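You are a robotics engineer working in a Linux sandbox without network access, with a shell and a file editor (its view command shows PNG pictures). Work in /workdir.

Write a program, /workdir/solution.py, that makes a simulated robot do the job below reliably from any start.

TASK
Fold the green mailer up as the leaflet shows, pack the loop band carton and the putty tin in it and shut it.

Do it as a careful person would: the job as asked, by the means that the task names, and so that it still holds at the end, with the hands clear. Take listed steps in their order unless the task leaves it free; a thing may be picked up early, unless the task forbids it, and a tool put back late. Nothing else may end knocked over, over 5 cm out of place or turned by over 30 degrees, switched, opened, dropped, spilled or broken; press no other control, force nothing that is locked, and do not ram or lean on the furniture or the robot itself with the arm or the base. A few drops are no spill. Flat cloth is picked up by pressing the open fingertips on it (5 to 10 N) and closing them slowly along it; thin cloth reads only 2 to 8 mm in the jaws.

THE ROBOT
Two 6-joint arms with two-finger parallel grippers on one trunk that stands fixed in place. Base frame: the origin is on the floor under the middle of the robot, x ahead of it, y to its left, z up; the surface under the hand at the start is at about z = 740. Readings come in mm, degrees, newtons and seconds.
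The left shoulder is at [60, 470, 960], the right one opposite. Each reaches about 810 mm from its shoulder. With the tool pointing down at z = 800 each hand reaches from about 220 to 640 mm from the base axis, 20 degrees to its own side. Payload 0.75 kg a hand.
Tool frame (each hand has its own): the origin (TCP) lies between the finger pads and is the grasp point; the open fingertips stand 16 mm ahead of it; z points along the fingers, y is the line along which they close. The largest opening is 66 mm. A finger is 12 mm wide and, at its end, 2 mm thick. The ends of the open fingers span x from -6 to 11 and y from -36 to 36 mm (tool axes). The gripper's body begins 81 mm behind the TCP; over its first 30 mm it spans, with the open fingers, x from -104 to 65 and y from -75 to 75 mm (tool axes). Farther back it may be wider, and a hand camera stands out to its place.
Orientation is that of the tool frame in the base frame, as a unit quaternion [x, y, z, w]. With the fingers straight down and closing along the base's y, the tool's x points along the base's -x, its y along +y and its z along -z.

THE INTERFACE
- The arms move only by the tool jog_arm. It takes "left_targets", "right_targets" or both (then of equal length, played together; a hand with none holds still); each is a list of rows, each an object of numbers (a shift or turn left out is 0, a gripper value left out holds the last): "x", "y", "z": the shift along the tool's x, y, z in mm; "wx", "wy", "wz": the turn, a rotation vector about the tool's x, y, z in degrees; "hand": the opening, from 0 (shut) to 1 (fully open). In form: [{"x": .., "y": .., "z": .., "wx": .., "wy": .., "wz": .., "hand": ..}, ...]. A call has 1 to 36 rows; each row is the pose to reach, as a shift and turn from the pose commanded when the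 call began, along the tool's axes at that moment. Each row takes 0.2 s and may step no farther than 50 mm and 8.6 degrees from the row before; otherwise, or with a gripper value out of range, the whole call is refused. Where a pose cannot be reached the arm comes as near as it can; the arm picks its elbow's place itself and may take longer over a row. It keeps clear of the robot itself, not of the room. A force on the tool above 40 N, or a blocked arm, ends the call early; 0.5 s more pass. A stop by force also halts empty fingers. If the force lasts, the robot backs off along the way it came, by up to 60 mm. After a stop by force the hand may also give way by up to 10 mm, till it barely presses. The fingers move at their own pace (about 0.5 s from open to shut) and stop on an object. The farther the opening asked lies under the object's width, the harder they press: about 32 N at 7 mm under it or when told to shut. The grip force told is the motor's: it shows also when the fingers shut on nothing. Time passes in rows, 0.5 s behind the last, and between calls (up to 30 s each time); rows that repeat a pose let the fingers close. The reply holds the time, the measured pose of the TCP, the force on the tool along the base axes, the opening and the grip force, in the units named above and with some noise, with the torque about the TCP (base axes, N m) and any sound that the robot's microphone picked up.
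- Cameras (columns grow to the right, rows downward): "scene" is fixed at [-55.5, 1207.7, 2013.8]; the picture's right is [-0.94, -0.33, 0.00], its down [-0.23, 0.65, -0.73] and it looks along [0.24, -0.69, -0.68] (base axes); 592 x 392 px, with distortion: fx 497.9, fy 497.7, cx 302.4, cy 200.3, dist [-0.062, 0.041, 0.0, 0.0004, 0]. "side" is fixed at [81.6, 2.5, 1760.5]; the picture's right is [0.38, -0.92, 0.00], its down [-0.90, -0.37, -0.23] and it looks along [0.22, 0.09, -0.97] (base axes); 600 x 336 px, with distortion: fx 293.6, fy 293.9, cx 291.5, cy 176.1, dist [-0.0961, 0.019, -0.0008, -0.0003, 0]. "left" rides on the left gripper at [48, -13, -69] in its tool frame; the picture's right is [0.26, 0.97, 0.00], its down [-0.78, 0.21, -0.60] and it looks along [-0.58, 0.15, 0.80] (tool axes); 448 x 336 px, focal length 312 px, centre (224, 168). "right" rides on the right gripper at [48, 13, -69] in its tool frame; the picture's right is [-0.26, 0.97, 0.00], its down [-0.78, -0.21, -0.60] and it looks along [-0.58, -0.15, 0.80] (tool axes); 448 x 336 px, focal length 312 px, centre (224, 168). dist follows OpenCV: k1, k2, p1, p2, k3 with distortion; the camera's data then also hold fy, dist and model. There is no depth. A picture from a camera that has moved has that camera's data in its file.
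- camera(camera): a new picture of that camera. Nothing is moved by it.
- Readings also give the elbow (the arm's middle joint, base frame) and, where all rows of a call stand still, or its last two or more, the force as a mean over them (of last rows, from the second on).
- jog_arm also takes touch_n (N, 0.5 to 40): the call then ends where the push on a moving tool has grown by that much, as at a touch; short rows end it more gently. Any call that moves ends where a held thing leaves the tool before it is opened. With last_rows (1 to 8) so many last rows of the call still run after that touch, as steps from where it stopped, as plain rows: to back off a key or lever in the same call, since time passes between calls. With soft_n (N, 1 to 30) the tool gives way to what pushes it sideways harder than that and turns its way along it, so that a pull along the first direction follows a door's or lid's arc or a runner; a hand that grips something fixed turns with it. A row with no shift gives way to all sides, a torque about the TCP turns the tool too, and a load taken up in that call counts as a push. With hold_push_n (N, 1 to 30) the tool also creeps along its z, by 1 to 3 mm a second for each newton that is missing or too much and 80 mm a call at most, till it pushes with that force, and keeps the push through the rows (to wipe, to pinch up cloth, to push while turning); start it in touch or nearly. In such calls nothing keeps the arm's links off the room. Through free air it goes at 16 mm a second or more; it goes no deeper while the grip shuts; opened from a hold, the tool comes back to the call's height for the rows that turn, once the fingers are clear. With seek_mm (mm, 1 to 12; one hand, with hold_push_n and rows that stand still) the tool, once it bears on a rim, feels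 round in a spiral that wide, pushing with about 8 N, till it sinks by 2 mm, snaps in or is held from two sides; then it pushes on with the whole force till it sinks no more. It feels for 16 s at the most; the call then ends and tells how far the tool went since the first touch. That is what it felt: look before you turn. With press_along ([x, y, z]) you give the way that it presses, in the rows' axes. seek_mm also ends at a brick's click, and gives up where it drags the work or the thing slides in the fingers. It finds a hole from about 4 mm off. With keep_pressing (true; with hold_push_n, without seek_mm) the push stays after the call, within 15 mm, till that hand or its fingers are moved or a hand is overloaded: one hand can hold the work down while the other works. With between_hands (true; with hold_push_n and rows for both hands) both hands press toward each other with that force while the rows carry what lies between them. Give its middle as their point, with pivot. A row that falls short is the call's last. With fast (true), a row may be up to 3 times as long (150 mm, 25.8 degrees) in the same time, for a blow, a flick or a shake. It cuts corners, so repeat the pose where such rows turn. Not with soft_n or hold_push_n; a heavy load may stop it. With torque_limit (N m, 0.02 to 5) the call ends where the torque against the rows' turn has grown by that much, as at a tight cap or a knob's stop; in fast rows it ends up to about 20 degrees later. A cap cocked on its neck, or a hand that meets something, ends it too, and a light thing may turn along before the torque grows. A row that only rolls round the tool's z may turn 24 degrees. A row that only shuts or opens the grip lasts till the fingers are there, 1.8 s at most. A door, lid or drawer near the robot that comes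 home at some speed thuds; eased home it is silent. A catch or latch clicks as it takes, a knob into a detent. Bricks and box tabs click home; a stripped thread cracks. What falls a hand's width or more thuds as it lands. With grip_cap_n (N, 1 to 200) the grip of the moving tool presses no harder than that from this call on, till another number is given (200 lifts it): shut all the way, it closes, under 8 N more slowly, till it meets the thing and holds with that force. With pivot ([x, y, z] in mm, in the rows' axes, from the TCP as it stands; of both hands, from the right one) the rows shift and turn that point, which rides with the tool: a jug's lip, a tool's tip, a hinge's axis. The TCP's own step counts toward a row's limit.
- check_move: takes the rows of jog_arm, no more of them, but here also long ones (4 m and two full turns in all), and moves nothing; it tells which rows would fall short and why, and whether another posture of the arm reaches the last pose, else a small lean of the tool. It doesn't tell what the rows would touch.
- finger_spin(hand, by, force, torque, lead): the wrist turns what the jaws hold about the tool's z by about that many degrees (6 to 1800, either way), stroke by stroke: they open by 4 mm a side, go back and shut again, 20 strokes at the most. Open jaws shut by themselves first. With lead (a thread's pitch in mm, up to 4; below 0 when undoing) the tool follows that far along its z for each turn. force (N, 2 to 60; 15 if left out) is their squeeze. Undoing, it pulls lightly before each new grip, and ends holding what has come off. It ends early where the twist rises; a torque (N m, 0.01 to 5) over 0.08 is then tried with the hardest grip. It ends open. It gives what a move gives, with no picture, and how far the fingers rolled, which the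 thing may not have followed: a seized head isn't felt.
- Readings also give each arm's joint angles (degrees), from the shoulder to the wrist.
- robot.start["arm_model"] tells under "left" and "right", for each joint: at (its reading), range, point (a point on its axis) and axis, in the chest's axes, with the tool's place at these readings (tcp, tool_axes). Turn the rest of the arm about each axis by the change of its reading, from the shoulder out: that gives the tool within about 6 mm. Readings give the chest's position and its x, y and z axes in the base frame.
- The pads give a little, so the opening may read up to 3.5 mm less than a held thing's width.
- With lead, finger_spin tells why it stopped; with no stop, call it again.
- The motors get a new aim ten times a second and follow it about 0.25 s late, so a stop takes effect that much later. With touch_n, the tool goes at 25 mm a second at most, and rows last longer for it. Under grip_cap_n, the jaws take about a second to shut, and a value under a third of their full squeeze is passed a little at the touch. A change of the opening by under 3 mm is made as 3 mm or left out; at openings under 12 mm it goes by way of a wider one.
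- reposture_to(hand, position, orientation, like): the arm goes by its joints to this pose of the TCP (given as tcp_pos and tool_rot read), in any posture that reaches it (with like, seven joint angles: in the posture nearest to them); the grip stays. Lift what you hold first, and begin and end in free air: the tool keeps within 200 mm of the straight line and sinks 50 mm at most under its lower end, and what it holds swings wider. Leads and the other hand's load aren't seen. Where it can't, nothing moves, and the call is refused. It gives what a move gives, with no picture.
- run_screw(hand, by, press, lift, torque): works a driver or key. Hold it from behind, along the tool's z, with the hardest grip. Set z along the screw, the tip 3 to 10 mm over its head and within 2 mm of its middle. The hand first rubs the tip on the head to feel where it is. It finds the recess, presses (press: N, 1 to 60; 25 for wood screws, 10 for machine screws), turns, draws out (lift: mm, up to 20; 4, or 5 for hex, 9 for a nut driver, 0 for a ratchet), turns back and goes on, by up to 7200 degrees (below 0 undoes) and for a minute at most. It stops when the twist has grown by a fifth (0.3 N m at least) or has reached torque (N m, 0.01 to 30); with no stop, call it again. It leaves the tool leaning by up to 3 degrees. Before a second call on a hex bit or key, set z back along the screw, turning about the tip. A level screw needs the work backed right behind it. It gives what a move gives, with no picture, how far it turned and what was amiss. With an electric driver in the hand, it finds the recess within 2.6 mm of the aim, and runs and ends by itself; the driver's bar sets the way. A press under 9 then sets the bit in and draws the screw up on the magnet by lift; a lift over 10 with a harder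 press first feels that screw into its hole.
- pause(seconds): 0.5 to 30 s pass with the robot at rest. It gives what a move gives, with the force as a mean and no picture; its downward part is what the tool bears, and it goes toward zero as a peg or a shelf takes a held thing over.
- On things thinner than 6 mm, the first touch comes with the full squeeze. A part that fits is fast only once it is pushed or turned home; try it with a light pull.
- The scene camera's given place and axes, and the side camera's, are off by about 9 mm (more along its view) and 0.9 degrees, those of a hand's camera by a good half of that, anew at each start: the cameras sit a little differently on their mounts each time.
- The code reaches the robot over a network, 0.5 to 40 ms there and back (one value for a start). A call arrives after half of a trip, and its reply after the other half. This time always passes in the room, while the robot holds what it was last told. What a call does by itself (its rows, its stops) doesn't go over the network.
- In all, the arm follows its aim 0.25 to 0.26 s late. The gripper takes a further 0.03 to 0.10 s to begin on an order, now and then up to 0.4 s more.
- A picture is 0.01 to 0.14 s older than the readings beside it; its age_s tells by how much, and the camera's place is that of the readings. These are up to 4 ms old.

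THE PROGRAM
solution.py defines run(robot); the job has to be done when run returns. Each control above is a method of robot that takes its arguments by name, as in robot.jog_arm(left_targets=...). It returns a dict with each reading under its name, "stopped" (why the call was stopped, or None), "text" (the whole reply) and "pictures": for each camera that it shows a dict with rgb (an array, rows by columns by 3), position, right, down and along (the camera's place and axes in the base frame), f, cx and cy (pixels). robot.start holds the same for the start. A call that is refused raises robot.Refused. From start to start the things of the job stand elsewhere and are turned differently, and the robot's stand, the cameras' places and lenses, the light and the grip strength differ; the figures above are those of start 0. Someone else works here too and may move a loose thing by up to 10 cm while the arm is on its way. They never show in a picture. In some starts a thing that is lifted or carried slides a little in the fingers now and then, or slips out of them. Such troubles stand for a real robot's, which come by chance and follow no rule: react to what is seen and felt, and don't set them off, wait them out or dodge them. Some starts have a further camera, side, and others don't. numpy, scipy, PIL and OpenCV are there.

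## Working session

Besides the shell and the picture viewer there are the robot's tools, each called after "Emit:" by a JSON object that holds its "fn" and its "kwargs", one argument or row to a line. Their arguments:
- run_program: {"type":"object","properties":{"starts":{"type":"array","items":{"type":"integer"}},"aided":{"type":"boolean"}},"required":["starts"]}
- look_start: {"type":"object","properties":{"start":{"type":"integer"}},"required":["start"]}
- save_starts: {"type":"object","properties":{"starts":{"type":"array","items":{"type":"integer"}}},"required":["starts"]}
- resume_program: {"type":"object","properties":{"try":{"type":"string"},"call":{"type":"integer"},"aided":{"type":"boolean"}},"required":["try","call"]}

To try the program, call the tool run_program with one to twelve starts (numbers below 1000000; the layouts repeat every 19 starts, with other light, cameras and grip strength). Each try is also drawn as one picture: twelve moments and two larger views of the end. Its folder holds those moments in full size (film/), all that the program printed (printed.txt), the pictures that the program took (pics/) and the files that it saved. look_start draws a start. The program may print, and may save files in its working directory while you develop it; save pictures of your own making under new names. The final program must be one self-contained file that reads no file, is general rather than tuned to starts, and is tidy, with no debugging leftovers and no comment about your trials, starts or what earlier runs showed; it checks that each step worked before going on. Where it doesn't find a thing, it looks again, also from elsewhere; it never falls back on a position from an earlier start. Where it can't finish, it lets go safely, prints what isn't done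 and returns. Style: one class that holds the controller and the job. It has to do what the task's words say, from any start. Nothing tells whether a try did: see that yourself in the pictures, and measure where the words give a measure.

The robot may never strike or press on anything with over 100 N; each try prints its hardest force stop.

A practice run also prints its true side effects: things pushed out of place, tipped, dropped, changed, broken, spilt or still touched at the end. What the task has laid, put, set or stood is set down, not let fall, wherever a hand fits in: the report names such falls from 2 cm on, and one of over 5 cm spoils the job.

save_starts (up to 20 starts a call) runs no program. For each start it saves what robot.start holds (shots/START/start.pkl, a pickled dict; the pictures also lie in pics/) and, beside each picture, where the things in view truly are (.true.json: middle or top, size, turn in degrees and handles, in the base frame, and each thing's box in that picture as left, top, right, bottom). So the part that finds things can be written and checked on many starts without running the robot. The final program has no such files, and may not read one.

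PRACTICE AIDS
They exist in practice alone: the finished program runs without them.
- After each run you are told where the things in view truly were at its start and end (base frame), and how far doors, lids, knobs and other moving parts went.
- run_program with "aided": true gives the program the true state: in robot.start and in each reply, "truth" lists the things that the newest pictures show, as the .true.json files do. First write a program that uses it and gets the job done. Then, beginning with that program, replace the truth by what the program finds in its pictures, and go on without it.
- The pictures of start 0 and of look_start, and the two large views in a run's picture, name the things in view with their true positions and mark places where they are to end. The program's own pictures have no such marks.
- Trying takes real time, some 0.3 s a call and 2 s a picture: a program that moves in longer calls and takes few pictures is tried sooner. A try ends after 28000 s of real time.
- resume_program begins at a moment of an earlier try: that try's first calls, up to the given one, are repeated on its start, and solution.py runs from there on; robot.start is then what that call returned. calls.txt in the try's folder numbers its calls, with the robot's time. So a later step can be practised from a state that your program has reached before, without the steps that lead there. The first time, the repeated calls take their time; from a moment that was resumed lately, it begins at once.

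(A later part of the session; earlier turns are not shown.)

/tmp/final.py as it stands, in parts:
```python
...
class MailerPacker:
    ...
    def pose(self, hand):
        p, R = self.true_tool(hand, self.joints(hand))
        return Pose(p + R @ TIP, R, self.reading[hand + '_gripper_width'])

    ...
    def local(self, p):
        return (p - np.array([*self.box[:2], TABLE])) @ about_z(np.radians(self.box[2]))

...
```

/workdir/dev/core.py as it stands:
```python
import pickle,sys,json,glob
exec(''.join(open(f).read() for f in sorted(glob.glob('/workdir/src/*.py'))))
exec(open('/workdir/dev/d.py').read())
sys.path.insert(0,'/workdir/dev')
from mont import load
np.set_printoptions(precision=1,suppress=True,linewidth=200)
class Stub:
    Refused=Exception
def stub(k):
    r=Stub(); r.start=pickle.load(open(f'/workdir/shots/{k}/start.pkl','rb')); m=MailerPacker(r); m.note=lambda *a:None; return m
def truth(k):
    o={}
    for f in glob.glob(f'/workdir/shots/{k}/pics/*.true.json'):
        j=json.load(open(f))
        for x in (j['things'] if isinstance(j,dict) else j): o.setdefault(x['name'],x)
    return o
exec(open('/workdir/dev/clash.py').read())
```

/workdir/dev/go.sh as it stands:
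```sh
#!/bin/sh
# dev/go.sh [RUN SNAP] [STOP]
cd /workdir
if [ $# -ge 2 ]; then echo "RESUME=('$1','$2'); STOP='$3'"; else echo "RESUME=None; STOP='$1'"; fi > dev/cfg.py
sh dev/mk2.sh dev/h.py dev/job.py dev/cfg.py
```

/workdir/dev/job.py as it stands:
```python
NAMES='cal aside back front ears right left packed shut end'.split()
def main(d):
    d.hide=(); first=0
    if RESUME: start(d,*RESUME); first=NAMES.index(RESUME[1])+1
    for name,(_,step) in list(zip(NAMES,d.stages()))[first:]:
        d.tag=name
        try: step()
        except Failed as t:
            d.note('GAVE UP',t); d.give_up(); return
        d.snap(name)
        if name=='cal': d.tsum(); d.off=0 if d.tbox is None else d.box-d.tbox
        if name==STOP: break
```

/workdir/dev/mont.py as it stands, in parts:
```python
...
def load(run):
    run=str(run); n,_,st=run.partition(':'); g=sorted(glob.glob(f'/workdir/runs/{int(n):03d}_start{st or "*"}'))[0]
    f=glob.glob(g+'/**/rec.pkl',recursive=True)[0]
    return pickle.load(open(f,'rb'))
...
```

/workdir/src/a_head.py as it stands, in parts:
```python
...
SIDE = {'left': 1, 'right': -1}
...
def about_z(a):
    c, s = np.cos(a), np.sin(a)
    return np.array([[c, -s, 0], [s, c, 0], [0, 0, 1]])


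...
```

View /workdir/dev/a.png

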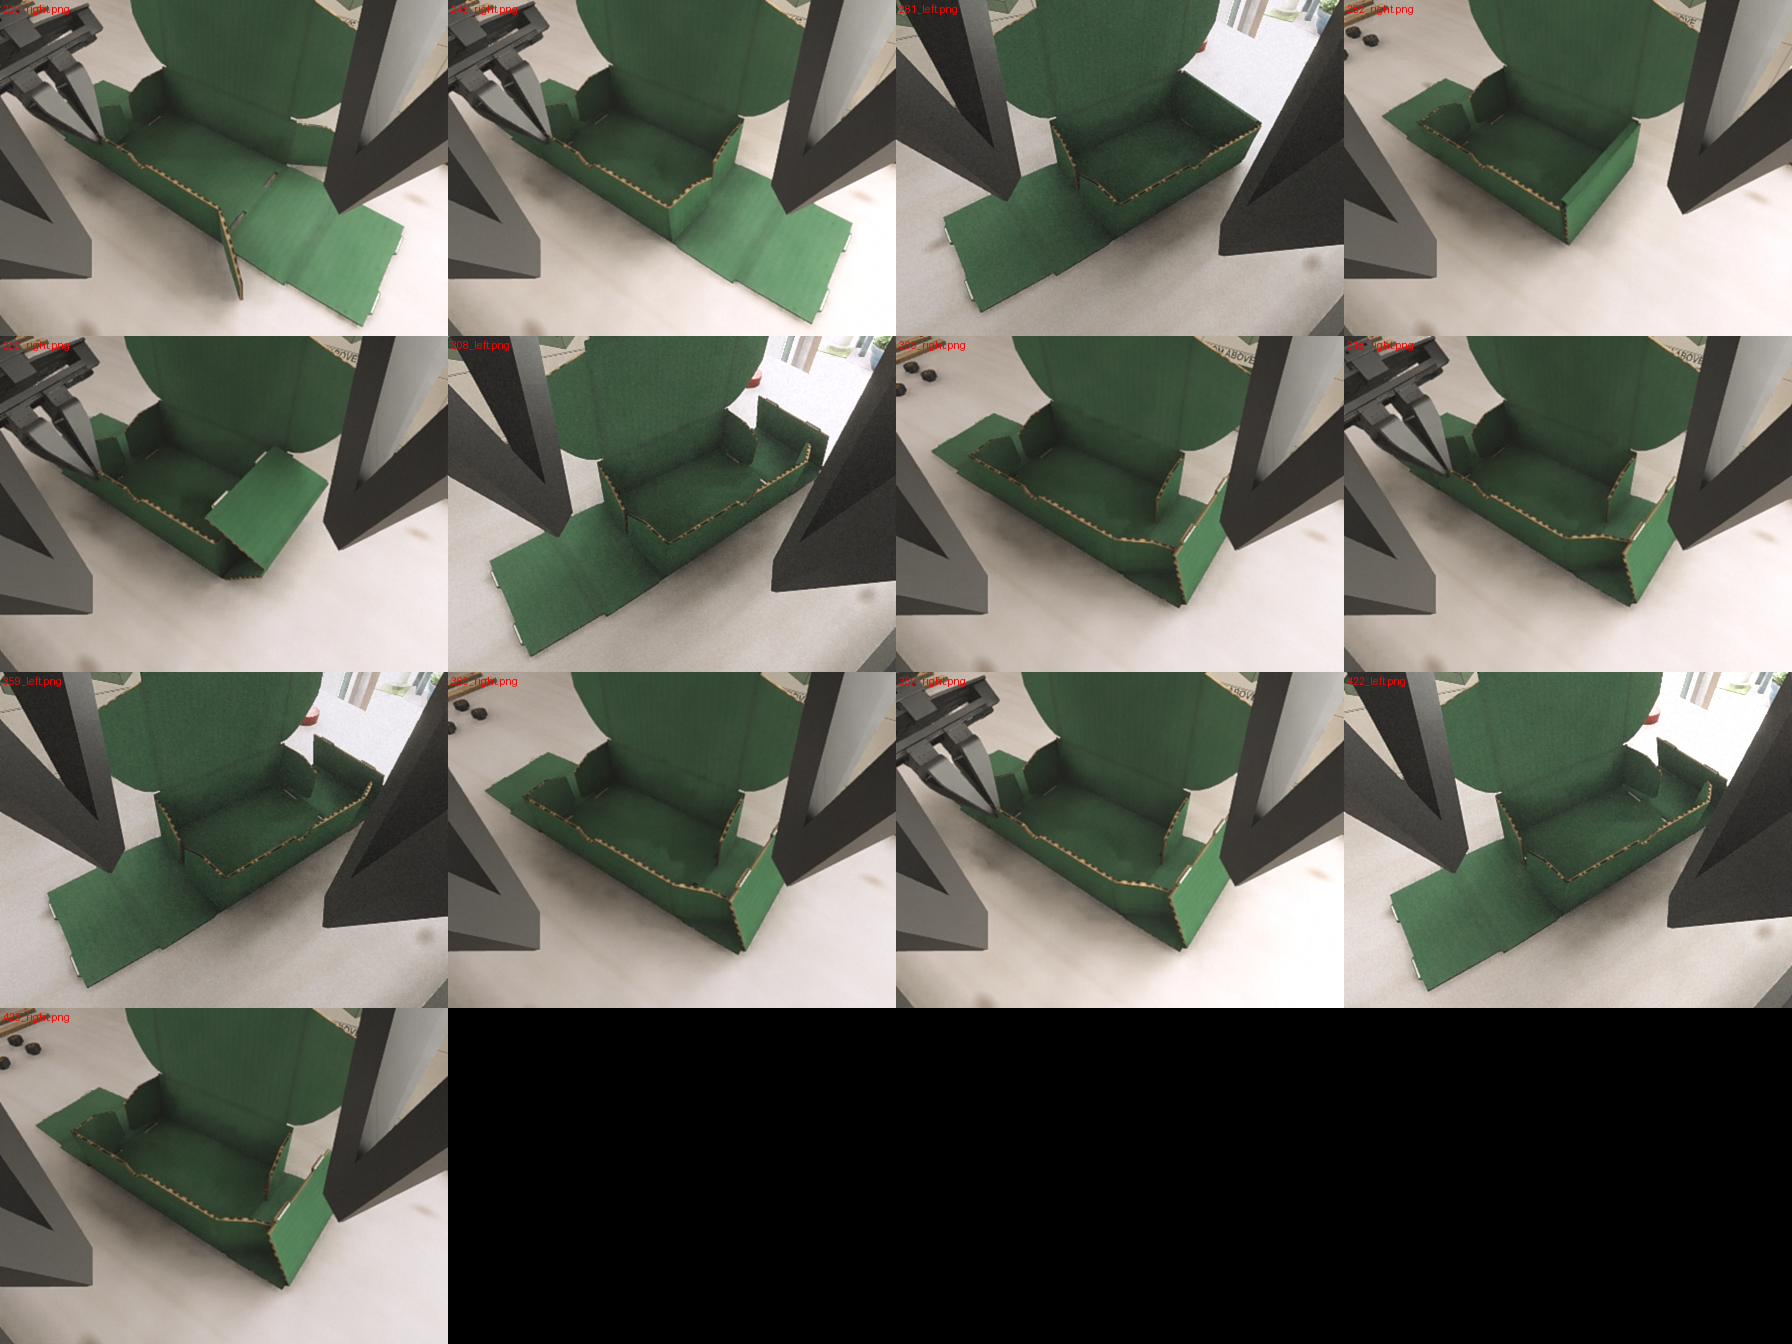

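View /workdir/dev/b.png

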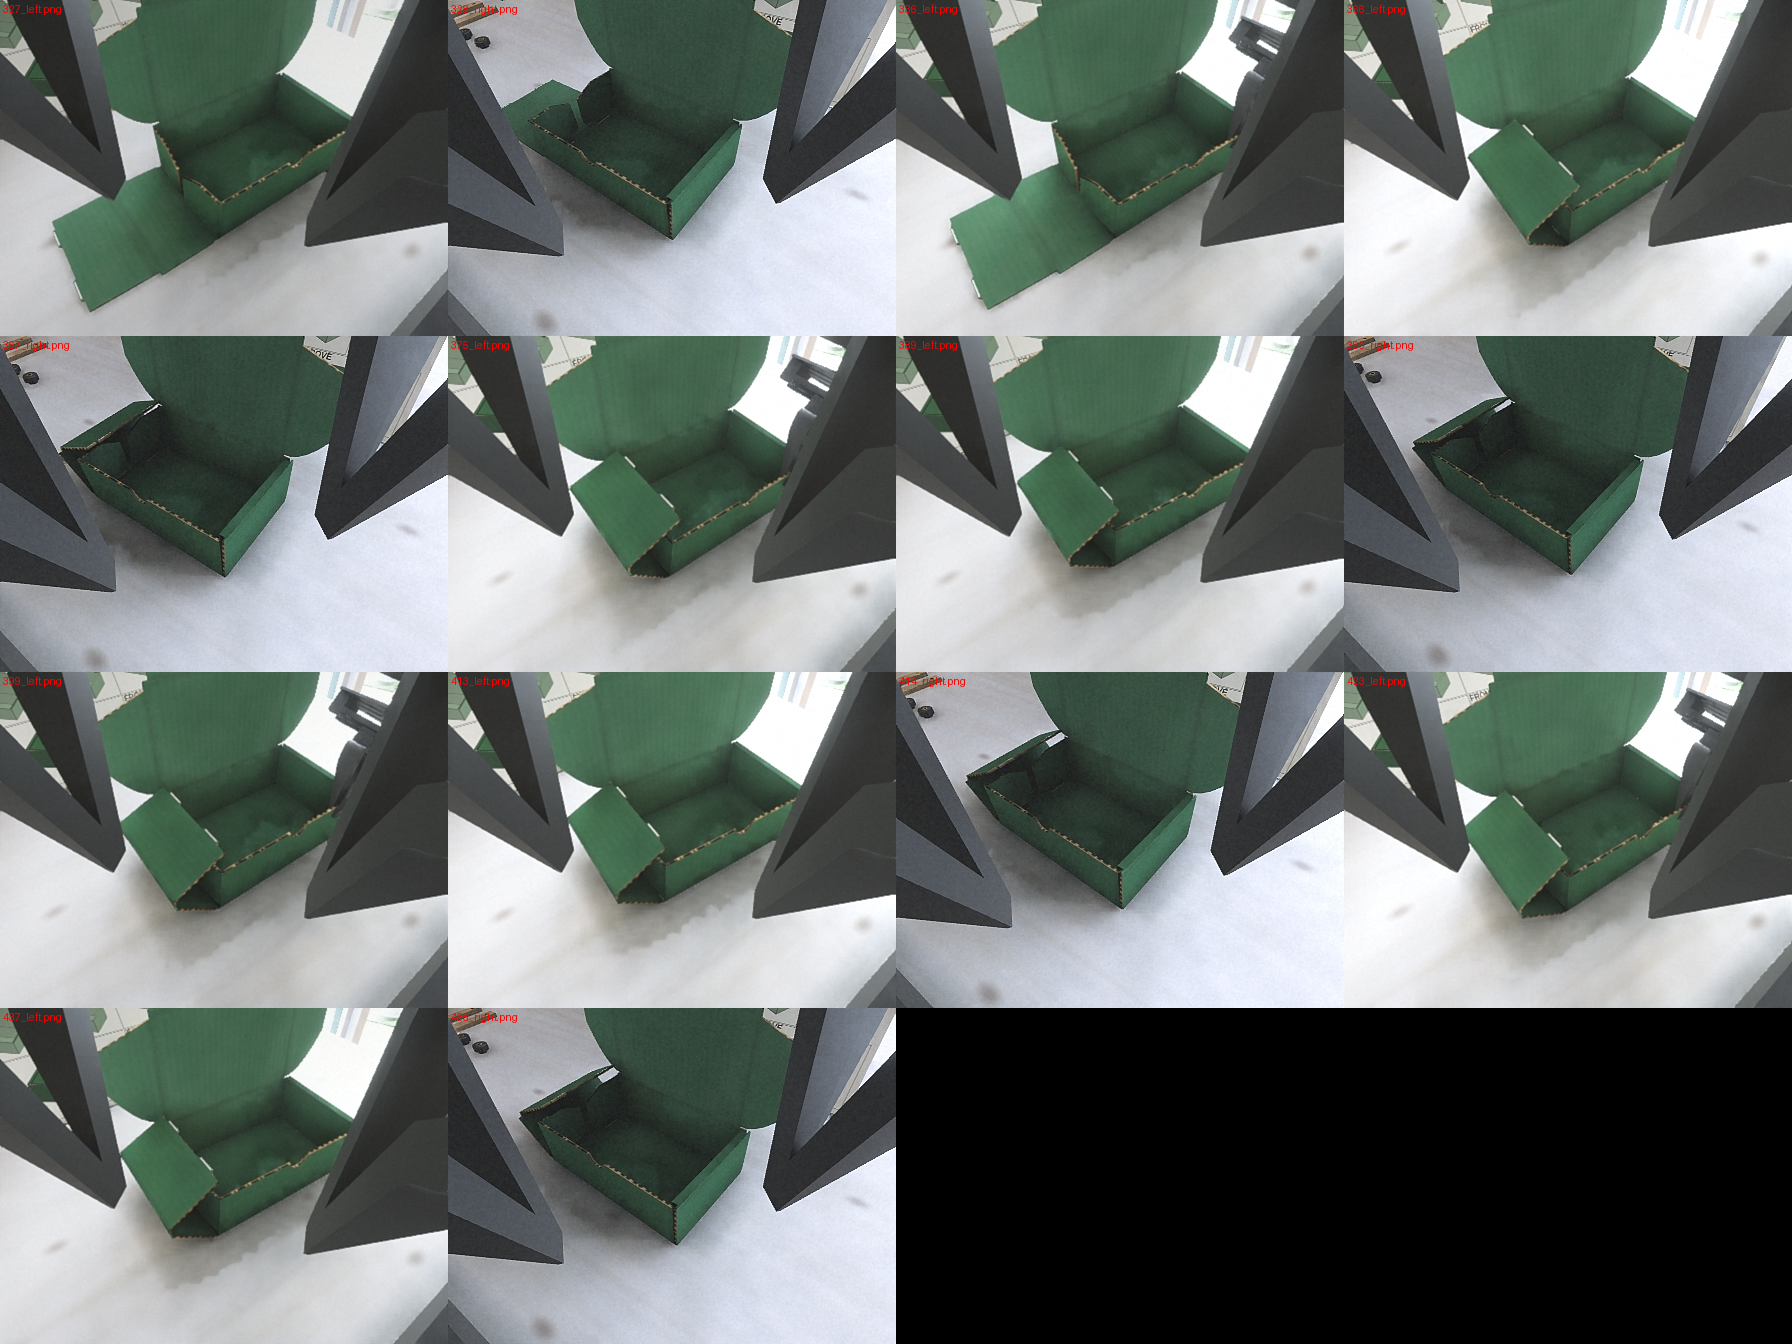

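```bash
cd /workdir; sh dev/go.sh left; cat dev/lg.sh dev/ang.py
```

```text
#!/bin/bash
# lg.sh RUNNO:START [from] [width] [grep -v pattern]
cd /workdir; R=runs/$(printf %03d ${1%%:*})_start${1##*:}; echo "== $R"; sed 's/  */ /g' $R/log.txt | tail -n +${2:-1} | grep -v -E "${4:-^$}" | cut -c1-${3:-200}
exec(open('/workdir/dev/core.py').read())
rec=load(sys.argv[1]); a,b=map(int,sys.argv[2].split('-')); h=sys.argv[3]; keys=sys.argv[4].split(','); d=stub(16)
for r in rec:
    if a<=r['n']<=b and 'aim' in r:
        d.reading=r['reply']; d.errors=r['errors']; d.box=r['box']; p=d.pose(h); A=Pose(*r['aim'][h]); B=about_z(-np.radians(d.box[2])); t={}; at=''
        for x in r['reply'].get('truth',[]):
            if x['name']=='green mailer': at='@%d,%d y%d'%(*x['centre'][:2],x['yaw']+90)
            elif 'now' in x: t[''.join(w[0] for w in x['name'].split()[2:]).upper()]=x['now']
        print(r['n'],'aim',fmt(d.local(A.p)),'g',fmt(A.gap),'err',fmt(B@(p.p-A.p)),'F',fmt(B@r['reply'][h+'_ft_force']),at,' '.join(f'{k}:{t[k]:.0f}' for k in keys if k in t))
```

Emit:
{"fn": "run_program", "kwargs": {
  "starts": [130,235],
  "aided": true
}}

```text
start 130: the program ran to its end; ended at 702 s after 335 calls; force stops 3, the hardest at 40 N; side effects: none; picture: runs/072_start130/film.png
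truly, at the start (base frame, mm): green mailer middle [311.0, -11.0, 741.0], turned -88.0 degrees; loop band carton middle [234.0, 358.0, 749.0], turned -5.0 degrees; green mailer inside top [315.0, -11.0, 743.0], turned -88.0 degrees; putty tin middle [430.0, -255.0, 749.0], turned 87.0 degrees; green mailer right wall top middle [315.0, -176.0, 741.0], turned to 0.0 degrees (shut 90.0, open 0.0); green mailer right inner wall middle [316.0, -210.0, 741.0], turned to 0.0 degrees (shut 90.0, open 0.0); green mailer right back ear middle [406.0, -131.0, 741.0], turned to 0.0 degrees (shut 90.0, open 0.0); green mailer right outer wall middle [314.0, -141.0, 741.0], turned to 0.0 degrees (shut 90.0, open 0.0); green mailer left outer wall middle [307.0, 119.0, 741.0], turned to 0.0 degrees (shut 90.0, open 0.0); green mailer left wall top middle [306.0, 154.0, 741.0], turned to 0.0 degrees (shut 90.0, open 0.0); green mailer left inner wall middle [305.0, 188.0, 741.0], turned to 0.0 degrees (shut 90.0, open 0.0); green mailer right lid wing middle [499.0, -116.0, 741.0], turned to 0.0 degrees (shut 90.0, open 0.0); green mailer left back ear middle [399.0, 114.0, 741.0], turned to 0.0 degrees (shut 90.0, open 0.0); green mailer right front ear middle [222.0, -136.0, 741.0], turned to -0.0 degrees (shut 90.0, open 0.0); green mailer left front ear middle [216.0, 109.0, 741.0], turned to -0.0 degrees (shut 90.0, open 0.0); green mailer back wall middle [404.0, -8.0, 741.0], turned to -0.0 degrees (shut 90.0, open 0.0)
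truly, at the end (base frame, mm): green mailer middle [404.0, -13.0, 741.0], turned -93.0 degrees; loop band carton middle [234.0, 358.0, 749.0], turned -5.0 degrees; green mailer inside top [408.0, -13.0, 743.0], turned -93.0 degrees; putty tin middle [583.0, -266.0, 749.0], turned 87.0 degrees; thumb nut middle [400.0, 425.0, 747.0], turned 180.0 degrees; thumb nut middle [400.0, 485.0, 747.0], turned 180.0 degrees; thumb nut middle [460.0, 425.0, 747.0], turned 180.0 degrees; thumb nut middle [460.0, 485.0, 747.0], turned 180.0 degrees; cover rail middle [430.0, 554.0, 744.0], turned 0.0 degrees; green mailer right lid wing middle [462.0, -127.0, 865.0], turned to 0.8 degrees (shut 90.0, open 0.0); cover rail middle [430.0, 610.0, 744.0], turned 0.0 degrees; green mailer left wall top middle [411.0, 129.0, 790.0], turned to 47.5 degrees (shut 90.0, open 0.0); green mailer left lid wing middle [474.0, 94.0, 865.0], turned to -3.7 degrees (shut 90.0, open 0.0); green mailer right wall top middle [399.0, -108.0, 805.0], turned to 88.8 degrees (shut 90.0, open 0.0); green mailer left inner wall middle [409.0, 100.0, 805.0], turned to 64.1 degrees (shut 90.0, open 0.0); green mailer right outer wall middle [399.0, -112.0, 773.0], turned to 89.6 degrees (shut 90.0, open 0.0)
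truly, parts that move: green mailer right wall top turns from 90 (shut) to 0 (open) degrees: 0 at the start, 0 to 98.4 on the way, 88.8 at the end; green mailer right inner wall turns from 90 (shut) to 0 (open) degrees: 0 at the start, 0 to 110.6 on the way, 90.6 at the end; green mailer right back ear turns from 90 (shut) to 0 (open) degrees: 0 at the start, -57.8 to 151 on the way, 89.5 at the end; green mailer right outer wall turns from 90 (shut) to 0 (open) degrees: 0 at the start, -0.1 to 90.4 on the way, 89.6 at the end; green mailer left outer wall turns from 90 (shut) to 0 (open) degrees: 0 at the start, 0 to 90.4 on the way, 46 at the end; green mailer left wall top turns from 90 (shut) to 0 (open) degrees: 0 at the start, 0 to 92.6 on the way, 47.5 at the end; green mailer left inner wall turns from 90 (shut) to 0 (open) degrees: 0 at the start, 0 to 111.6 on the way, 64.1 at the end; green mailer right lid wing turns from 90 (shut) to 0 (open) degrees: 0 at the start, 0 to 1.2 on the way, 0.8 at the end

start 235: the program ran to its end; ended at 622 s after 300 calls; force stops 0; side effects: none; picture: runs/072_start235/film.png
truly, at the start (base frame, mm): green mailer middle [256.0, 30.0, 741.0], turned -66.0 degrees; loop band carton middle [318.0, 348.0, 749.0], turned 154.0 degrees; green mailer inside top [260.0, 31.0, 743.0], turned -66.0 degrees; putty tin middle [349.0, -255.0, 749.0], turned 149.0 degrees; green mailer right outer wall middle [310.0, -89.0, 741.0], turned to 0.0 degrees (shut 90.0, open 0.0); green mailer right wall top middle [324.0, -121.0, 741.0], turned to 0.0 degrees (shut 90.0, open 0.0); green mailer right front ear middle [223.0, -120.0, 741.0], turned to -0.0 degrees (shut 90.0, open 0.0); green mailer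 left lid wing middle [380.0, 207.0, 741.0], turned to 0.0 degrees (shut 90.0, open 0.0); green mailer right inner wall middle [338.0, -152.0, 741.0], turned to 0.0 degrees (shut 90.0, open 0.0); green mailer left back ear middle [289.0, 179.0, 741.0], turned to 0.0 degrees (shut 90.0, open 0.0); green mailer right back ear middle [390.0, -44.0, 741.0], turned to 0.0 degrees (shut 90.0, open 0.0); green mailer front wall middle [172.0, -8.0, 741.0], turned to 0.0 degrees (shut 90.0, open 0.0); green mailer lid middle [424.0, 106.0, 741.0], turned to -0.0 degrees (shut 90.0, open 0.0); green mailer back wall middle [341.0, 68.0, 741.0], turned to -0.0 degrees (shut 90.0, open 0.0); green mailer tuck flap middle [504.0, 142.0, 741.0], turned to -0.0 degrees (shut 90.0, open 0.0); green mailer left outer wall middle [203.0, 148.0, 741.0], turned to 0.0 degrees (shut 90.0, open 0.0)
truly, at the end (base frame, mm): green mailer middle [392.0, -7.0, 741.0], turned -91.0 degrees; loop band carton middle [284.0, 421.0, 749.0], turned -180.0 degrees; green mailer inside top [396.0, -7.0, 743.0], turned -91.0 degrees; putty tin middle [580.0, -267.0, 749.0], turned 119.0 degrees; green mailer left wall top middle [393.0, 89.0, 805.0], turned to 87.5 degrees (shut 90.0, open 0.0); green mailer right wall top middle [391.0, -102.0, 805.0], turned to 90.3 degrees (shut 90.0, open 0.0); green mailer right front ear middle [357.0, -101.0, 772.0], turned to 89.5 degrees (shut 90.0, open 0.0); green mailer left lid wing middle [458.0, 103.0, 865.0], turned to -3.4 degrees (shut 90.0, open 0.0); green mailer right lid wing middle [455.0, -118.0, 865.0], turned to 0.9 degrees (shut 90.0, open 0.0); green mailer left outer wall middle [393.0, 92.0, 773.0], turned to 89.6 degrees (shut 90.0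, open 0.0); green mailer right outer wall middle [391.0, -105.0, 773.0], turned to 89.6 degrees (shut 90.0, open 0.0); green mailer left inner wall middle [393.0, 85.0, 774.0], turned to 91.9 degrees (shut 90.0, open 0.0); green mailer right inner wall middle [391.0, -98.0, 773.0], turned to 89.0 degrees (shut 90.0, open 0.0); green mailer front wall middle [330.0, -6.0, 773.0], turned to 88.9 degrees (shut 90.0, open 0.0); green mailer tuck flap middle [458.0, -7.0, 952.0], turned to 0.1 degrees (shut 90.0, open 0.0); green mailer left back ear middle [427.0, 88.0, 772.0], turned to 89.5 degrees (shut 90.0, open 0.0)
truly, parts that move: green mailer right outer wall turns from 90 (shut) to 0 (open) degrees: 0 at the start, -0.1 to 90.4 on the way, 89.6 at the end; green mailer right wall top turns from 90 (shut) to 0 (open) degrees: 0 at the start, 0 to 98.2 on the way, 90.3 at the end; green mailer right front ear turns from 90 (shut) to 0 (open) degrees: -0 at the start, -61.9 to 140.8 on the way, 89.5 at the end; green mailer left lid wing turns from 90 (shut) to 0 (open) degrees: 0 at the start, -27.9 to 44.4 on the way, -3.4 at the end; green mailer right inner wall turns from 90 (shut) to 0 (open) degrees: 0 at the start, 0 to 111.3 on the way, 89 at the end; green mailer left back ear turns from 90 (shut) to 0 (open) degrees: 0 at the start, -60.6 to 146.8 on the way, 89.5 at the end; green mailer right back ear turns from 90 (shut) to 0 (open) degrees: 0 at the start, -60.6 to 146.9 on the way, 89.5 at the end; green mailer front wall turns from 90 (shut) to 0 (open) degrees: 0 at the start, 0 to 155.9 on the way, 88.9 at the end
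```

```bash
cd /workdir; bash dev/lg.sh 72:130 1 230 | sed -n '/SNAP ears/,$p' | grep -v "held\|detour"; bash dev/lg.sh 72:130 1 200 | grep "traced\|SNAP cal"
```

```text
171 SNAP ears
178 LOC 401,-4,-1 d 0.8,-0.3,0.8 sh 0.78 
192 LOC 401,-4,-1 d 1.3,-0.1,-0.2 sh 0.74 RFE=86(84) RBE=92(90)
194 righted @395,-8,742 y0 t0 BW:88.9 FW:87.3 LBE:87 LFE:84.3 LLW:-3.7 RFE:83.9
204 chink 6.00 @397,-7,742 y0 t0 BW:88.9 FW:87.3 LBE:87 LFE:84.3 LLW:-3.7 RBE:89.9 RFE:83.9
207 pry 4.05 -0.51,1.96,-0.83 @397,-6,742 y1 t0 BW:88.9 FW:87.2 LBE:87 LFE:84.3 RBE:89.9 RFE:84 RIW:9.4 ROW:46.5 RWT:10.2
208 pried @397,-6,742 y0 t0 BW:88.9 FW:87.1 LBE:87 LFE:84.3 RBE:89.8 RFE:83.9 ROW:18.7
212 rolled @397,-6,741 y0 t0 BW:87.8 FW:87.2 LBE:87 LFE:84.3 RBE:89.5 RFE:89.5 RIW:61.7 ROW:89.1 RWT:98.4
213 pinched @397,-6,742 y0 t0 BW:87.8 FW:87 LBE:87 LFE:84.2 RBE:90 RFE:90 RIW:110.6 ROW:90.4 RWT:69.4
214 leaned 0 @397,-6,741 y-1 t0 BW:87.8 FW:87 LBE:87 LFE:84.2 RBE:90 RFE:90 RIW:106.6 ROW:90.4 RWT:73.5
215 leaned 0 @397,-6,741 y-1 t0 BW:87.8 FW:87.1 LBE:87 LFE:84.2 RBE:90 RFE:90 RIW:105.8 ROW:90.4 RWT:74.4
220 right r -5,-90,69 e 0.2,-0.3,-3.1 F 4,6,23 g0 heard: click, click @397,-6,741 y-1 t0 BW:87.8 FW:87 LBE:86.9 LFE:84.2 RBE:89.5 RFE:89.5 RIW:90.9 ROW:89.5 RWT:88.4
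220 seated 2 -4.78,-90.76,65.94 @397,-6,741 y-1 t0 BW:87.8 FW:87 LBE:86.9 LFE:84.2 RBE:89.5 RFE:89.5 RIW:90.9 ROW:89.5 RWT:88.4
226 LOC 403,-1,-1 d 0.6,0.3,0.4 sh 0.83 ROW=88(90) RWT=88(89) RIW=92(90)
226 SNAP right
233 LOC 404,-0,-1 d 1.7,0.4,0.2 sh 0.70 
239 chink 3.00 @398,-5,743 y-1 t1 BW:88.1 FW:87.7 LBE:86.9 LFE:84.2 RBE:89.5 RFE:89.5 RIW:90.1 ROW:89.5 RWT:89.2
242 pry 6.23 -1.07,-1.56,1.10 @398,-6,742 y-1 t1 FW:87.7 LBE:86.9 LFE:84.5 LIW:9.5 LLW:-3.7 LOW:47.3 LWT:10.4 RBE:89.5 RFE:89.5 RIW:90.1 ROW:89.5 RWT:89.2
243 pried @398,-6,743 y-1 t1 FW:87.7 LBE:86.9 LFE:84.4 LLW:-3.7 LOW:19.2 RBE:89.5 RFE:89.5 RIW:90.1 ROW:89.5 RWT:89.2
247 rolled @398,-7,742 y-2 t0 FW:88 LBE:89.5 LFE:89.5 LIW:70.4 LLW:-3.7 LOW:89.1 LWT:92.6 RBE:89.5 RFE:89.5 RIW:90.2 ROW:89.5 RWT:89.2
248 pinched @397,-6,742 y-1 t0 FW:87.7 LBE:90 LFE:90 LIW:111.6 LLW:-3.7 LOW:90.4 LWT:68.4 RBE:89.5 RFE:89.5 RIW:90.2 ROW:89.5 RWT:89.2
249 leaned 0 @397,-6,742 y-1 t0 FW:87.8 LBE:90 LFE:90 LIW:110.7 LLW:-3.7 LOW:90.4 LWT:69.3 RBE:89.5 RFE:89.5 RIW:90.2 ROW:89.5 RWT:89.2
250 leaned 0 @396,-6,742 y0 t0 FW:87.8 LBE:90 LFE:90 LIW:110 LLW:-3.7 LOW:90.4 LWT:70 RBE:89.5 RFE:89.5 RIW:90.2 ROW:89.5 RWT:89.2
255 seated 0 -3.42,91.95,66.59 @395,-5,741 y0 t0 FW:88.1 LBE:86.7 LFE:85.4 LIW:73 LLW:-3.7 LOW:50.2 LWT:47.1 RBE:89.5 RFE:89.5 RIW:90.2 ROW:89.5 RWT:89.1
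261 LOC 400,0,-0 d 1.5,0.6,-0.1 sh 0.82 LOW=52(50) LWT=59(46) LIW=56(64)
261 AGAIN the left side is not rolled in
268 LOC 402,-2,-1 d 1.4,-1.4,-0.3 sh 0.77 LWT=58(46) LIW=54(64)
273 left l -2,94,24 e 11.5,-6.3,34.7 F -2,2,-1 g48 stopped in row 19 (left hand): the force on the tool passed its limit at 40 N (the readings are from after the @402,-11,741 y-4 t0 FW:87.8 LBE:86.9 LFE:84.4 LIW:63.1 LLW:-3.7 LOW:
273 TROUBLE a hand met something on its way @402,-11,741 y-4 t0 FW:87.8 LBE:86.9 LFE:84.4 LIW:63.1 LLW:-3.7 LOW:42.5 LWT:58.4 RBE:89.5 RFE:89.5 RIW:90.4 ROW:89.5 RWT:89
283 LOC 409,-5,-3 d 0.9,1.2,0.2 sh 0.77 LOW=47(43) LWT=68(48) LIW=68(64)
283 AGAIN the left side is not rolled in
291 LOC 399,-3,0 d 1.1,-1.2,-0.4 sh 0.68 LFE=90(84) LWT=68(48) LIW=69(64)
295 left l 0,60,32 e 17.0,18.2,34.6 F -0,1,2 g0 stopped in row 13 (left hand): the force on the tool passed its limit at 40 N (the readings are from after the @401,-13,741 y-3 t0 FW:88.7 LBE:139.5 LFE:138.1 LIW:69.4 LLW:-3.7 LOW:5
295 TROUBLE a hand met something on its way @401,-13,741 y-3 t0 FW:88.7 LBE:139.5 LFE:138.1 LIW:69.4 LLW:-3.7 LOW:54.2 LWT:50.6 RBE:89.5 RFE:89.5 RIW:90.5 ROW:89.6 RWT:88.8
305 LOC 408,-6,-3 d 1.3,1.2,-0.3 sh 0.78 LBE=89(121) LOW=55(51) LWT=58(48) LIW=58(64)
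305 AGAIN the left side is not rolled in
313 LOC 402,-5,-1 d 2.0,-1.1,-0.2 sh 0.75 LWT=57(48) LIW=57(64)
318 left l -2,94,24 e 11.9,-5.1,35.4 F -3,7,-1 g46 stopped in row 19 (left hand): the force on the tool passed its limit at 40 N (the readings are from after the @404,-14,742 y-3 t0 FW:88.4 LBE:88.7 LFE:86.1 LIW:62.9 LLW:-3.7 LOW:
318 TROUBLE a hand met something on its way @404,-14,742 y-3 t0 FW:88.4 LBE:88.7 LFE:86.1 LIW:62.9 LLW:-3.7 LOW:45.4 LWT:57 RBE:89.5 RFE:89.5 RIW:90.6 ROW:89.6 RWT:88.8
328 LOC 410,-7,-3 d 1.1,1.2,0.1 sh 0.78 LOW=49(46) LWT=68(48) LIW=67(64)
328 AGAIN the left side is not rolled in
328 GAVE UP the left side is not rolled in
22 traced 8 8 0.40
39 traced 8 8 0.41
39 SNAP cal
```

```bash
cd /workdir; cat > dev/t29.py <<'E'
import glob,re,sys
for n in sys.argv[1:]:
  for r in sorted(glob.glob(f'/workdir/runs/{int(n):03d}_start*')):
    out=[]; side='R'; on=False
    for l in open(r+'/log.txt'):
        if 'SNAP ears' in l: on=True
        if 'SNAP right' in l: side='L'
        if 'SNAP left' in l: break
        m=re.match(r'\s*\d+ (rolled|pinched|leaned|seated)\s+(\d)?',l)
        if on and m:
            g=lambda k:(re.search(side+k+r':([\d.-]+)',l) or [0,'0'])[1]
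            out.append((f' |{side} ' if m[1]=='rolled' else '')+f"{m[1][0]}{m[2] or ''}:{float(g('WT')):.0f}/{float(g('IW')):.0f}")
    print(r.split('/')[-1][:12].ljust(12),' '.join(out))
E
python3 dev/t29.py 67 68 72; python3 dev/ang.py 72:130 246-256 left LOW,LWT,LIW; python3 dev/ang.py 72:130 211-220 right ROW,RWT,RIW
```

```text
067_start13   |R r:98/62 p:69/111 l0:77/103 l0:79/102 s2:89/90  |L r:93/70 p:69/111 l0:76/104 l0:78/103 s2:90/90
067_start14   |R r:98/63 p:69/111 l2:80/100 s2:91/89  |L r:98/62 p:70/110 l2:80/100 s2:89/90
067_start15   |R r:98/63 p:69/111 l0:74/106 l0:76/104 s2:90/89  |L r:94/68 p:72/108 l0:76/105 l0:77/103 s2:90/89
067_start17   |R r:98/63 p:69/111 l0:78/102 l2:80/101 s2:89/90  |L r:98/62 p:69/111 l2:80/100 s2:91/89
067_start18   |R r:98/62 p:69/111 l2:80/101 s2:91/89  |L r:95/67 p:69/111 l0:79/101 l2:80/101 s2:87/92
067_start20   |R r:96/65 p:69/111 l0:74/106 l0:76/104 s2:90/89  |L r:92/71 p:70/110 l0:76/104 l0:78/102 s2:90/89
067_start21   |R r:98/63 p:69/111 l0:77/103 l0:79/101 s2:90/89  |L r:94/69 p:70/110 l0:78/103 l0:79/101 s2:90/89
067_start3    |R r:98/62 p:71/109 l0:77/104 l0:78/102 s2:94/86  |L r:92/71 p:69/111 l0:75/105 l0:76/104 s2:88/91
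067_start4    |R r:96/66 p:69/111 l0:79/101 l2:80/101 s2:90/89  |L r:98/62 p:70/110 l2:80/101 s2:90/90
067_start5    |R r:98/63 p:69/111 l0:78/102 l2:80/101 s2:91/88  |L r:93/70 p:69/111 l0:77/103 l0:79/101 s2:88/91
067_start7    |R r:98/63 p:70/110 l2:80/101 s2:90/89  |L r:98/62 p:70/110 l2:80/101 s2:90/90
067_start8    |R r:98/63 p:69/111 l2:80/101 s2:89/90  |L r:98/63 p:69/111 l0:79/101 l2:80/101 s2:90/89
068_start38   |R r:98/63 p:70/110 l0:74/106 l0:76/105 s2:89/90  |L r:94/69 p:70/110 l0:76/105 l0:77/103 s2:89/90
068_start39   |R r:98/62 p:69/111 l0:77/103 l0:78/102 s2:90/89  |L r:98/61 p:69/111 l0:76/104 l0:78/103 s2:91/88
068_start40   |R r:98/62 p:69/111 l2:80/101 s2:90/89  |L r:93/70 p:69/111 l0:79/102 l2:80/101 s2:87/92
068_start44   |R r:98/62 p:70/110 l2:80/101 s2:90/89  |L r:98/63 p:70/110 l2:80/101 s2:89/90
068_start45   |R r:98/62 p:69/111 l0:73/107 l0:74/106 s2:91/89  |L r:98/62 p:69/111 l0:75/105 l0:76/105 s2:90/89
068_start47   |R r:91/72 p:69/111 l2:80/101 s2:90/89  |L r:96/66 p:70/110 l2:80/100 s2:87/92
068_start48   |R r:98/62 p:69/111 l0:79/101 l2:80/101 s2:90/89  |L r:98/62 p:71/109 l2:80/101 s2:88/91
068_start49   |R r:98/62 p:70/110 l0:76/104 l0:77/103 s2:90/89  |L r:92/71 p:68/112 l0:70/110 l0:71/109 s2:89/90
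068_start50   |R r:98/61 p:71/109 l0:77/103 l0:78/102 s2:90/89  |L r:98/64 p:70/110 l0:76/104 l0:77/103 s2:90/89
068_start51   |R r:98/63 p:69/111 l0:78/102 l2:80/101 s2:90/89  |L r:98/62 p:71/109 l0:79/102 l2:80/101 s2:91/89
068_start53   |R r:98/63 p:69/111 l2:80/101 s2:89/90  |L r:93/70 p:70/110 l0:79/101 l2:80/101 s2:91/89
068_start54   |R r:95/66 p:70/110 l0:77/103 l0:78/102 s2:90/89  |L r:98/63 p:70/110 l0:77/103 l0:78/102 s2:93/87
072_start130  |R r:98/62 p:69/111 l0:74/107 l0:74/106 s2:88/91  |L r:93/70 p:68/112 l0:69/111 l0:70/110 s0:47/73
072_start235  |R r:98/63 p:69/111 l0:71/109 l0:72/108 s2:90/89  |L r:93/70 p:68/112 l0:71/109 l0:72/108 s2:87/93
246 aim -0,53,78 g 0 err 3,4,-0 F -6,12,3 @398,-8 y-2 LOW:90 LWT:67 LIW:11
247 aim -2,94,24 g 39 err -0,-2,2 F -6,9,4 @398,-7 y-2 LOW:89 LWT:93 LIW:70
248 aim -2,102,23 g 0 err -3,-6,6 F 2,-6,1 @397,-6 y-1 LOW:90 LWT:68 LIW:112
249 aim -3,104,22 g 0 err -3,-6,7 F -9,14,8 @397,-6 y-1 LOW:90 LWT:69 LIW:111
250 aim -4,105,22 g 0 err -2,-5,6 F -10,18,9 @396,-6 y0 LOW:90 LWT:70 LIW:110
251 aim -4,105,22 g 40 err -2,-1,0 F -3,4,2 @396,-6 y0 LOW:90 LWT:69 LIW:109
252 aim -39,105,102 g 40 err 0,0,3 F 8,-13,-5 @396,-5 y0 LOW:90 LWT:69 LIW:110
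253 aim -5,90,138 g 0 err 3,2,1 F 10,-13,-2 @396,-5 y0 LOW:90 LWT:69 LIW:109
254 aim -5,90,76 g 0 err 3,-0,1 F 1,-2,4 @396,-5 y0 LOW:51 LWT:47 LIW:64
255 aim -5,90,69 g 0 err 2,1,-2 F 2,-3,24 @395,-5 y0 LOW:50 LWT:47 LIW:73
256 aim -3,92,119 g 0 err 1,1,-1 F 1,-1,-8 @395,-5 y0 LOW:50 LWT:46 LIW:64
211 aim -0,-53,78 g 0 err 4,-3,-1 F -4,-12,4 @397,-6 y0 ROW:90 RWT:68 RIW:11
212 aim -2,-94,24 g 39 err 1,2,3 F -5,-8,4 @397,-6 y0 ROW:89 RWT:98 RIW:62
213 aim -2,-102,23 g 0 err 0,6,6 F 1,5,-0 @397,-6 y0 ROW:90 RWT:69 RIW:111
214 aim -3,-104,22 g 0 err 0,6,6 F -6,-15,8 @397,-6 y-1 ROW:90 RWT:74 RIW:107
215 aim -4,-105,22 g 0 err 1,5,6 F -4,-11,9 @397,-6 y-1 ROW:90 RWT:74 RIW:106
216 aim -4,-105,22 g 40 err -0,4,2 F -2,-5,3 @397,-6 y-1 ROW:90 RWT:75 RIW:104
217 aim -39,-105,102 g 40 err -2,1,0 F 7,13,-4 @397,-6 y-1 ROW:90 RWT:76 RIW:103
218 aim -5,-90,138 g 0 err 0,2,-0 F 7,10,-4 @397,-6 y-1 ROW:90 RWT:76 RIW:103
219 aim -5,-90,76 g 0 err 1,1,2 F 1,2,5 @397,-6 y-1 ROW:90 RWT:76 RIW:103
220 aim -5,-90,69 g 0 err 0,-0,-3 F 4,6,23 @397,-6 y-1 ROW:90 RWT:88 RIW:91
```

```bash
cd /workdir; cat > dev/t30.py <<'E'
exec(open('/workdir/dev/core.py').read())
import glob
d=stub(16); rows=[]
for n in sys.argv[1:]:
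  for r in sorted(glob.glob(f'/workdir/runs/{int(n):03d}_start*')):
    st=r.split('start')[1]; rec={x['n']:x for x in load(f'{n}:{st}') if 'aim' in x}
    side='right'; on=False; cur=None
    for l in open(r+'/log.txt'):
        if 'SNAP ears' in l: on=True
        if 'SNAP right' in l: side='left'
        if 'SNAP left' in l: break
        m=re.match(r'\s*(\d+) (pinched|leaned)',l)
        if on and m:
            x=rec[int(m[1])]; d.reading=x['reply']; d.errors=x['errors']; d.box=x['box']; p=d.pose(side); B=about_z(-np.radians(d.box[2])); s=SIDE[side]
            y=B@p.R[:,1]*s; inner=d.local(p.p)-y*p.gap/2; sl=90-np.degrees(np.arctan2(y[2],y[1]*s))
            wt=float(re.search(side[0].upper()+r'WT:([\d.]+)',l)[1])
            if m[2]=='pinched': cur=[st+side[0],x['reply'][side+'_finger_force']]; rows.append(cur)
            cur.append((wt,p.gap,inner[1]*s,inner[2],sl,(B@x['reply'][side+'_ft_force'])[1]*s))
rows.sort(key=lambda r:r[3][0])
for r in rows[:14]+rows[-8:]: print(r[0].ljust(5),r[1],' | '.join('wt%.1f g%.1f v%.1f w%.1f s%.1f F%.0f'%t for t in r[2:]))
print(np.corrcoef([[r[3][0] for r in rows],[r[1] for r in rows]]+[[r[2][k] for r in rows] for k in range(1,5)]+[[r[3][k]-r[2][k] for r in rows] for k in range(1,5)])[0].round(2))
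E
python3 dev/t30.py 67 68 72
```

```text
130l  29.9 wt68.4 g14.3 v88.6 w26.8 s77.1 F-6 | wt69.3 g19.1 v89.2 w25.5 s71.3 F14 | wt70.0 g25.3 v89.0 w22.6 s65.5 F18
49l   31.9 wt68.3 g15.2 v88.0 w25.8 s76.8 F-6 | wt69.9 g20.5 v88.2 w23.8 s70.8 F17 | wt70.6 g26.2 v88.3 w21.2 s65.4 F12
235l  29.8 wt68.4 g14.0 v86.9 w26.6 s77.4 F-10 | wt70.8 g19.5 v87.1 w25.2 s71.3 F16 | wt71.7 g25.0 v87.3 w22.5 s66.0 F18
235r  33.5 wt68.7 g14.8 v90.1 w26.7 s77.1 F-5 | wt71.4 g20.3 v90.0 w24.2 s71.0 F12 | wt72.5 g25.7 v90.2 w21.6 s65.5 F17
45r   24.5 wt69.2 g15.2 v89.7 w26.1 s76.9 F-7 | wt73.3 g20.5 v89.8 w24.2 s71.2 F14 | wt74.0 g27.0 v90.0 w21.0 s65.5 F9
130r  33.1 wt69.4 g14.7 v88.9 w27.2 s76.9 F-5 | wt73.5 g19.6 v88.8 w25.0 s71.1 F15 | wt74.4 g25.1 v88.8 w22.6 s65.8 F11
15r   33.5 wt68.9 g15.0 v89.6 w26.4 s76.9 F-4 | wt74.1 g20.3 v89.3 w23.9 s71.0 F16 | wt75.9 g26.4 v89.8 w21.1 s65.3 F10
20r   32.9 wt68.6 g15.0 v89.4 w25.9 s76.8 F-6 | wt74.1 g20.2 v89.3 w24.3 s71.1 F11 | wt76.1 g26.3 v89.6 w21.3 s65.4 F7
38r   33.0 wt69.6 g14.7 v89.7 w27.3 s77.0 F-1 | wt74.2 g20.1 v89.5 w24.7 s71.0 F11 | wt75.6 g25.8 v90.0 w22.1 s65.5 F16
45l   24.2 wt68.8 g15.2 v90.5 w27.1 s76.8 F-8 | wt74.7 g20.8 v90.4 w24.3 s71.0 F11 | wt75.5 g26.4 v90.4 w21.9 s65.6 F17
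3l    25.7 wt68.8 g15.1 v88.2 w24.6 s76.8 F-4 | wt74.9 g20.3 v88.2 w22.9 s71.1 F14 | wt75.9 g26.3 v88.2 w20.5 s65.5 F16
15l   29.4 wt72.3 g14.6 v87.4 w26.1 s76.9 F-9 | wt75.5 g19.5 v87.1 w24.8 s71.2 F15 | wt76.9 g25.5 v87.5 w22.0 s65.7 F12
38l   30.3 wt69.8 g14.4 v87.9 w26.5 s77.0 F-8 | wt75.7 g19.5 v87.7 w25.1 s71.2 F10 | wt77.3 g25.8 v87.7 w22.0 s65.6 F19
13l   33.0 wt69.3 g14.2 v87.7 w27.5 s77.0 F-10 | wt75.8 g19.1 v88.0 w25.2 s71.4 F16 | wt77.6 g24.9 v88.1 w22.3 s65.9 F19
44r   31.0 wt69.5 g14.8 v89.0 w27.5 s77.0 F-2 | wt79.6 g20.0 v88.5 w25.1 s71.0 F11
48l   23.8 wt70.7 g14.8 v90.6 w26.1 s77.0 F-4 | wt79.6 g20.5 v90.5 w23.6 s70.9 F9
53r   23.2 wt69.4 g15.6 v89.9 w27.1 s77.0 F-0 | wt79.6 g21.3 v89.8 w24.5 s71.0 F15
44l   29.0 wt69.7 g14.4 v87.8 w26.9 s77.3 F3 | wt79.7 g19.2 v87.4 w26.1 s71.3 F15
17l   29.6 wt68.8 g14.5 v87.6 w27.2 s77.4 F-5 | wt79.9 g19.1 v87.7 w25.9 s71.6 F16
47l   27.8 wt70.4 g15.0 v88.3 w26.5 s77.1 F-8 | wt80.1 g19.5 v87.9 w24.8 s71.3 F15
14r   27.8 wt69.2 g14.6 v88.8 w27.2 s77.1 F-6 | wt80.3 g19.9 v88.9 w24.4 s71.1 F15
14l   27.5 wt69.8 g14.6 v87.9 w27.0 s77.4 F-2 | wt80.3 g20.2 v87.8 w24.5 s71.2 F7
[ 1.  -0.4  0.2  0.   0.2  0.2 -0.1 -0.2 -0.2 -0. ]
```

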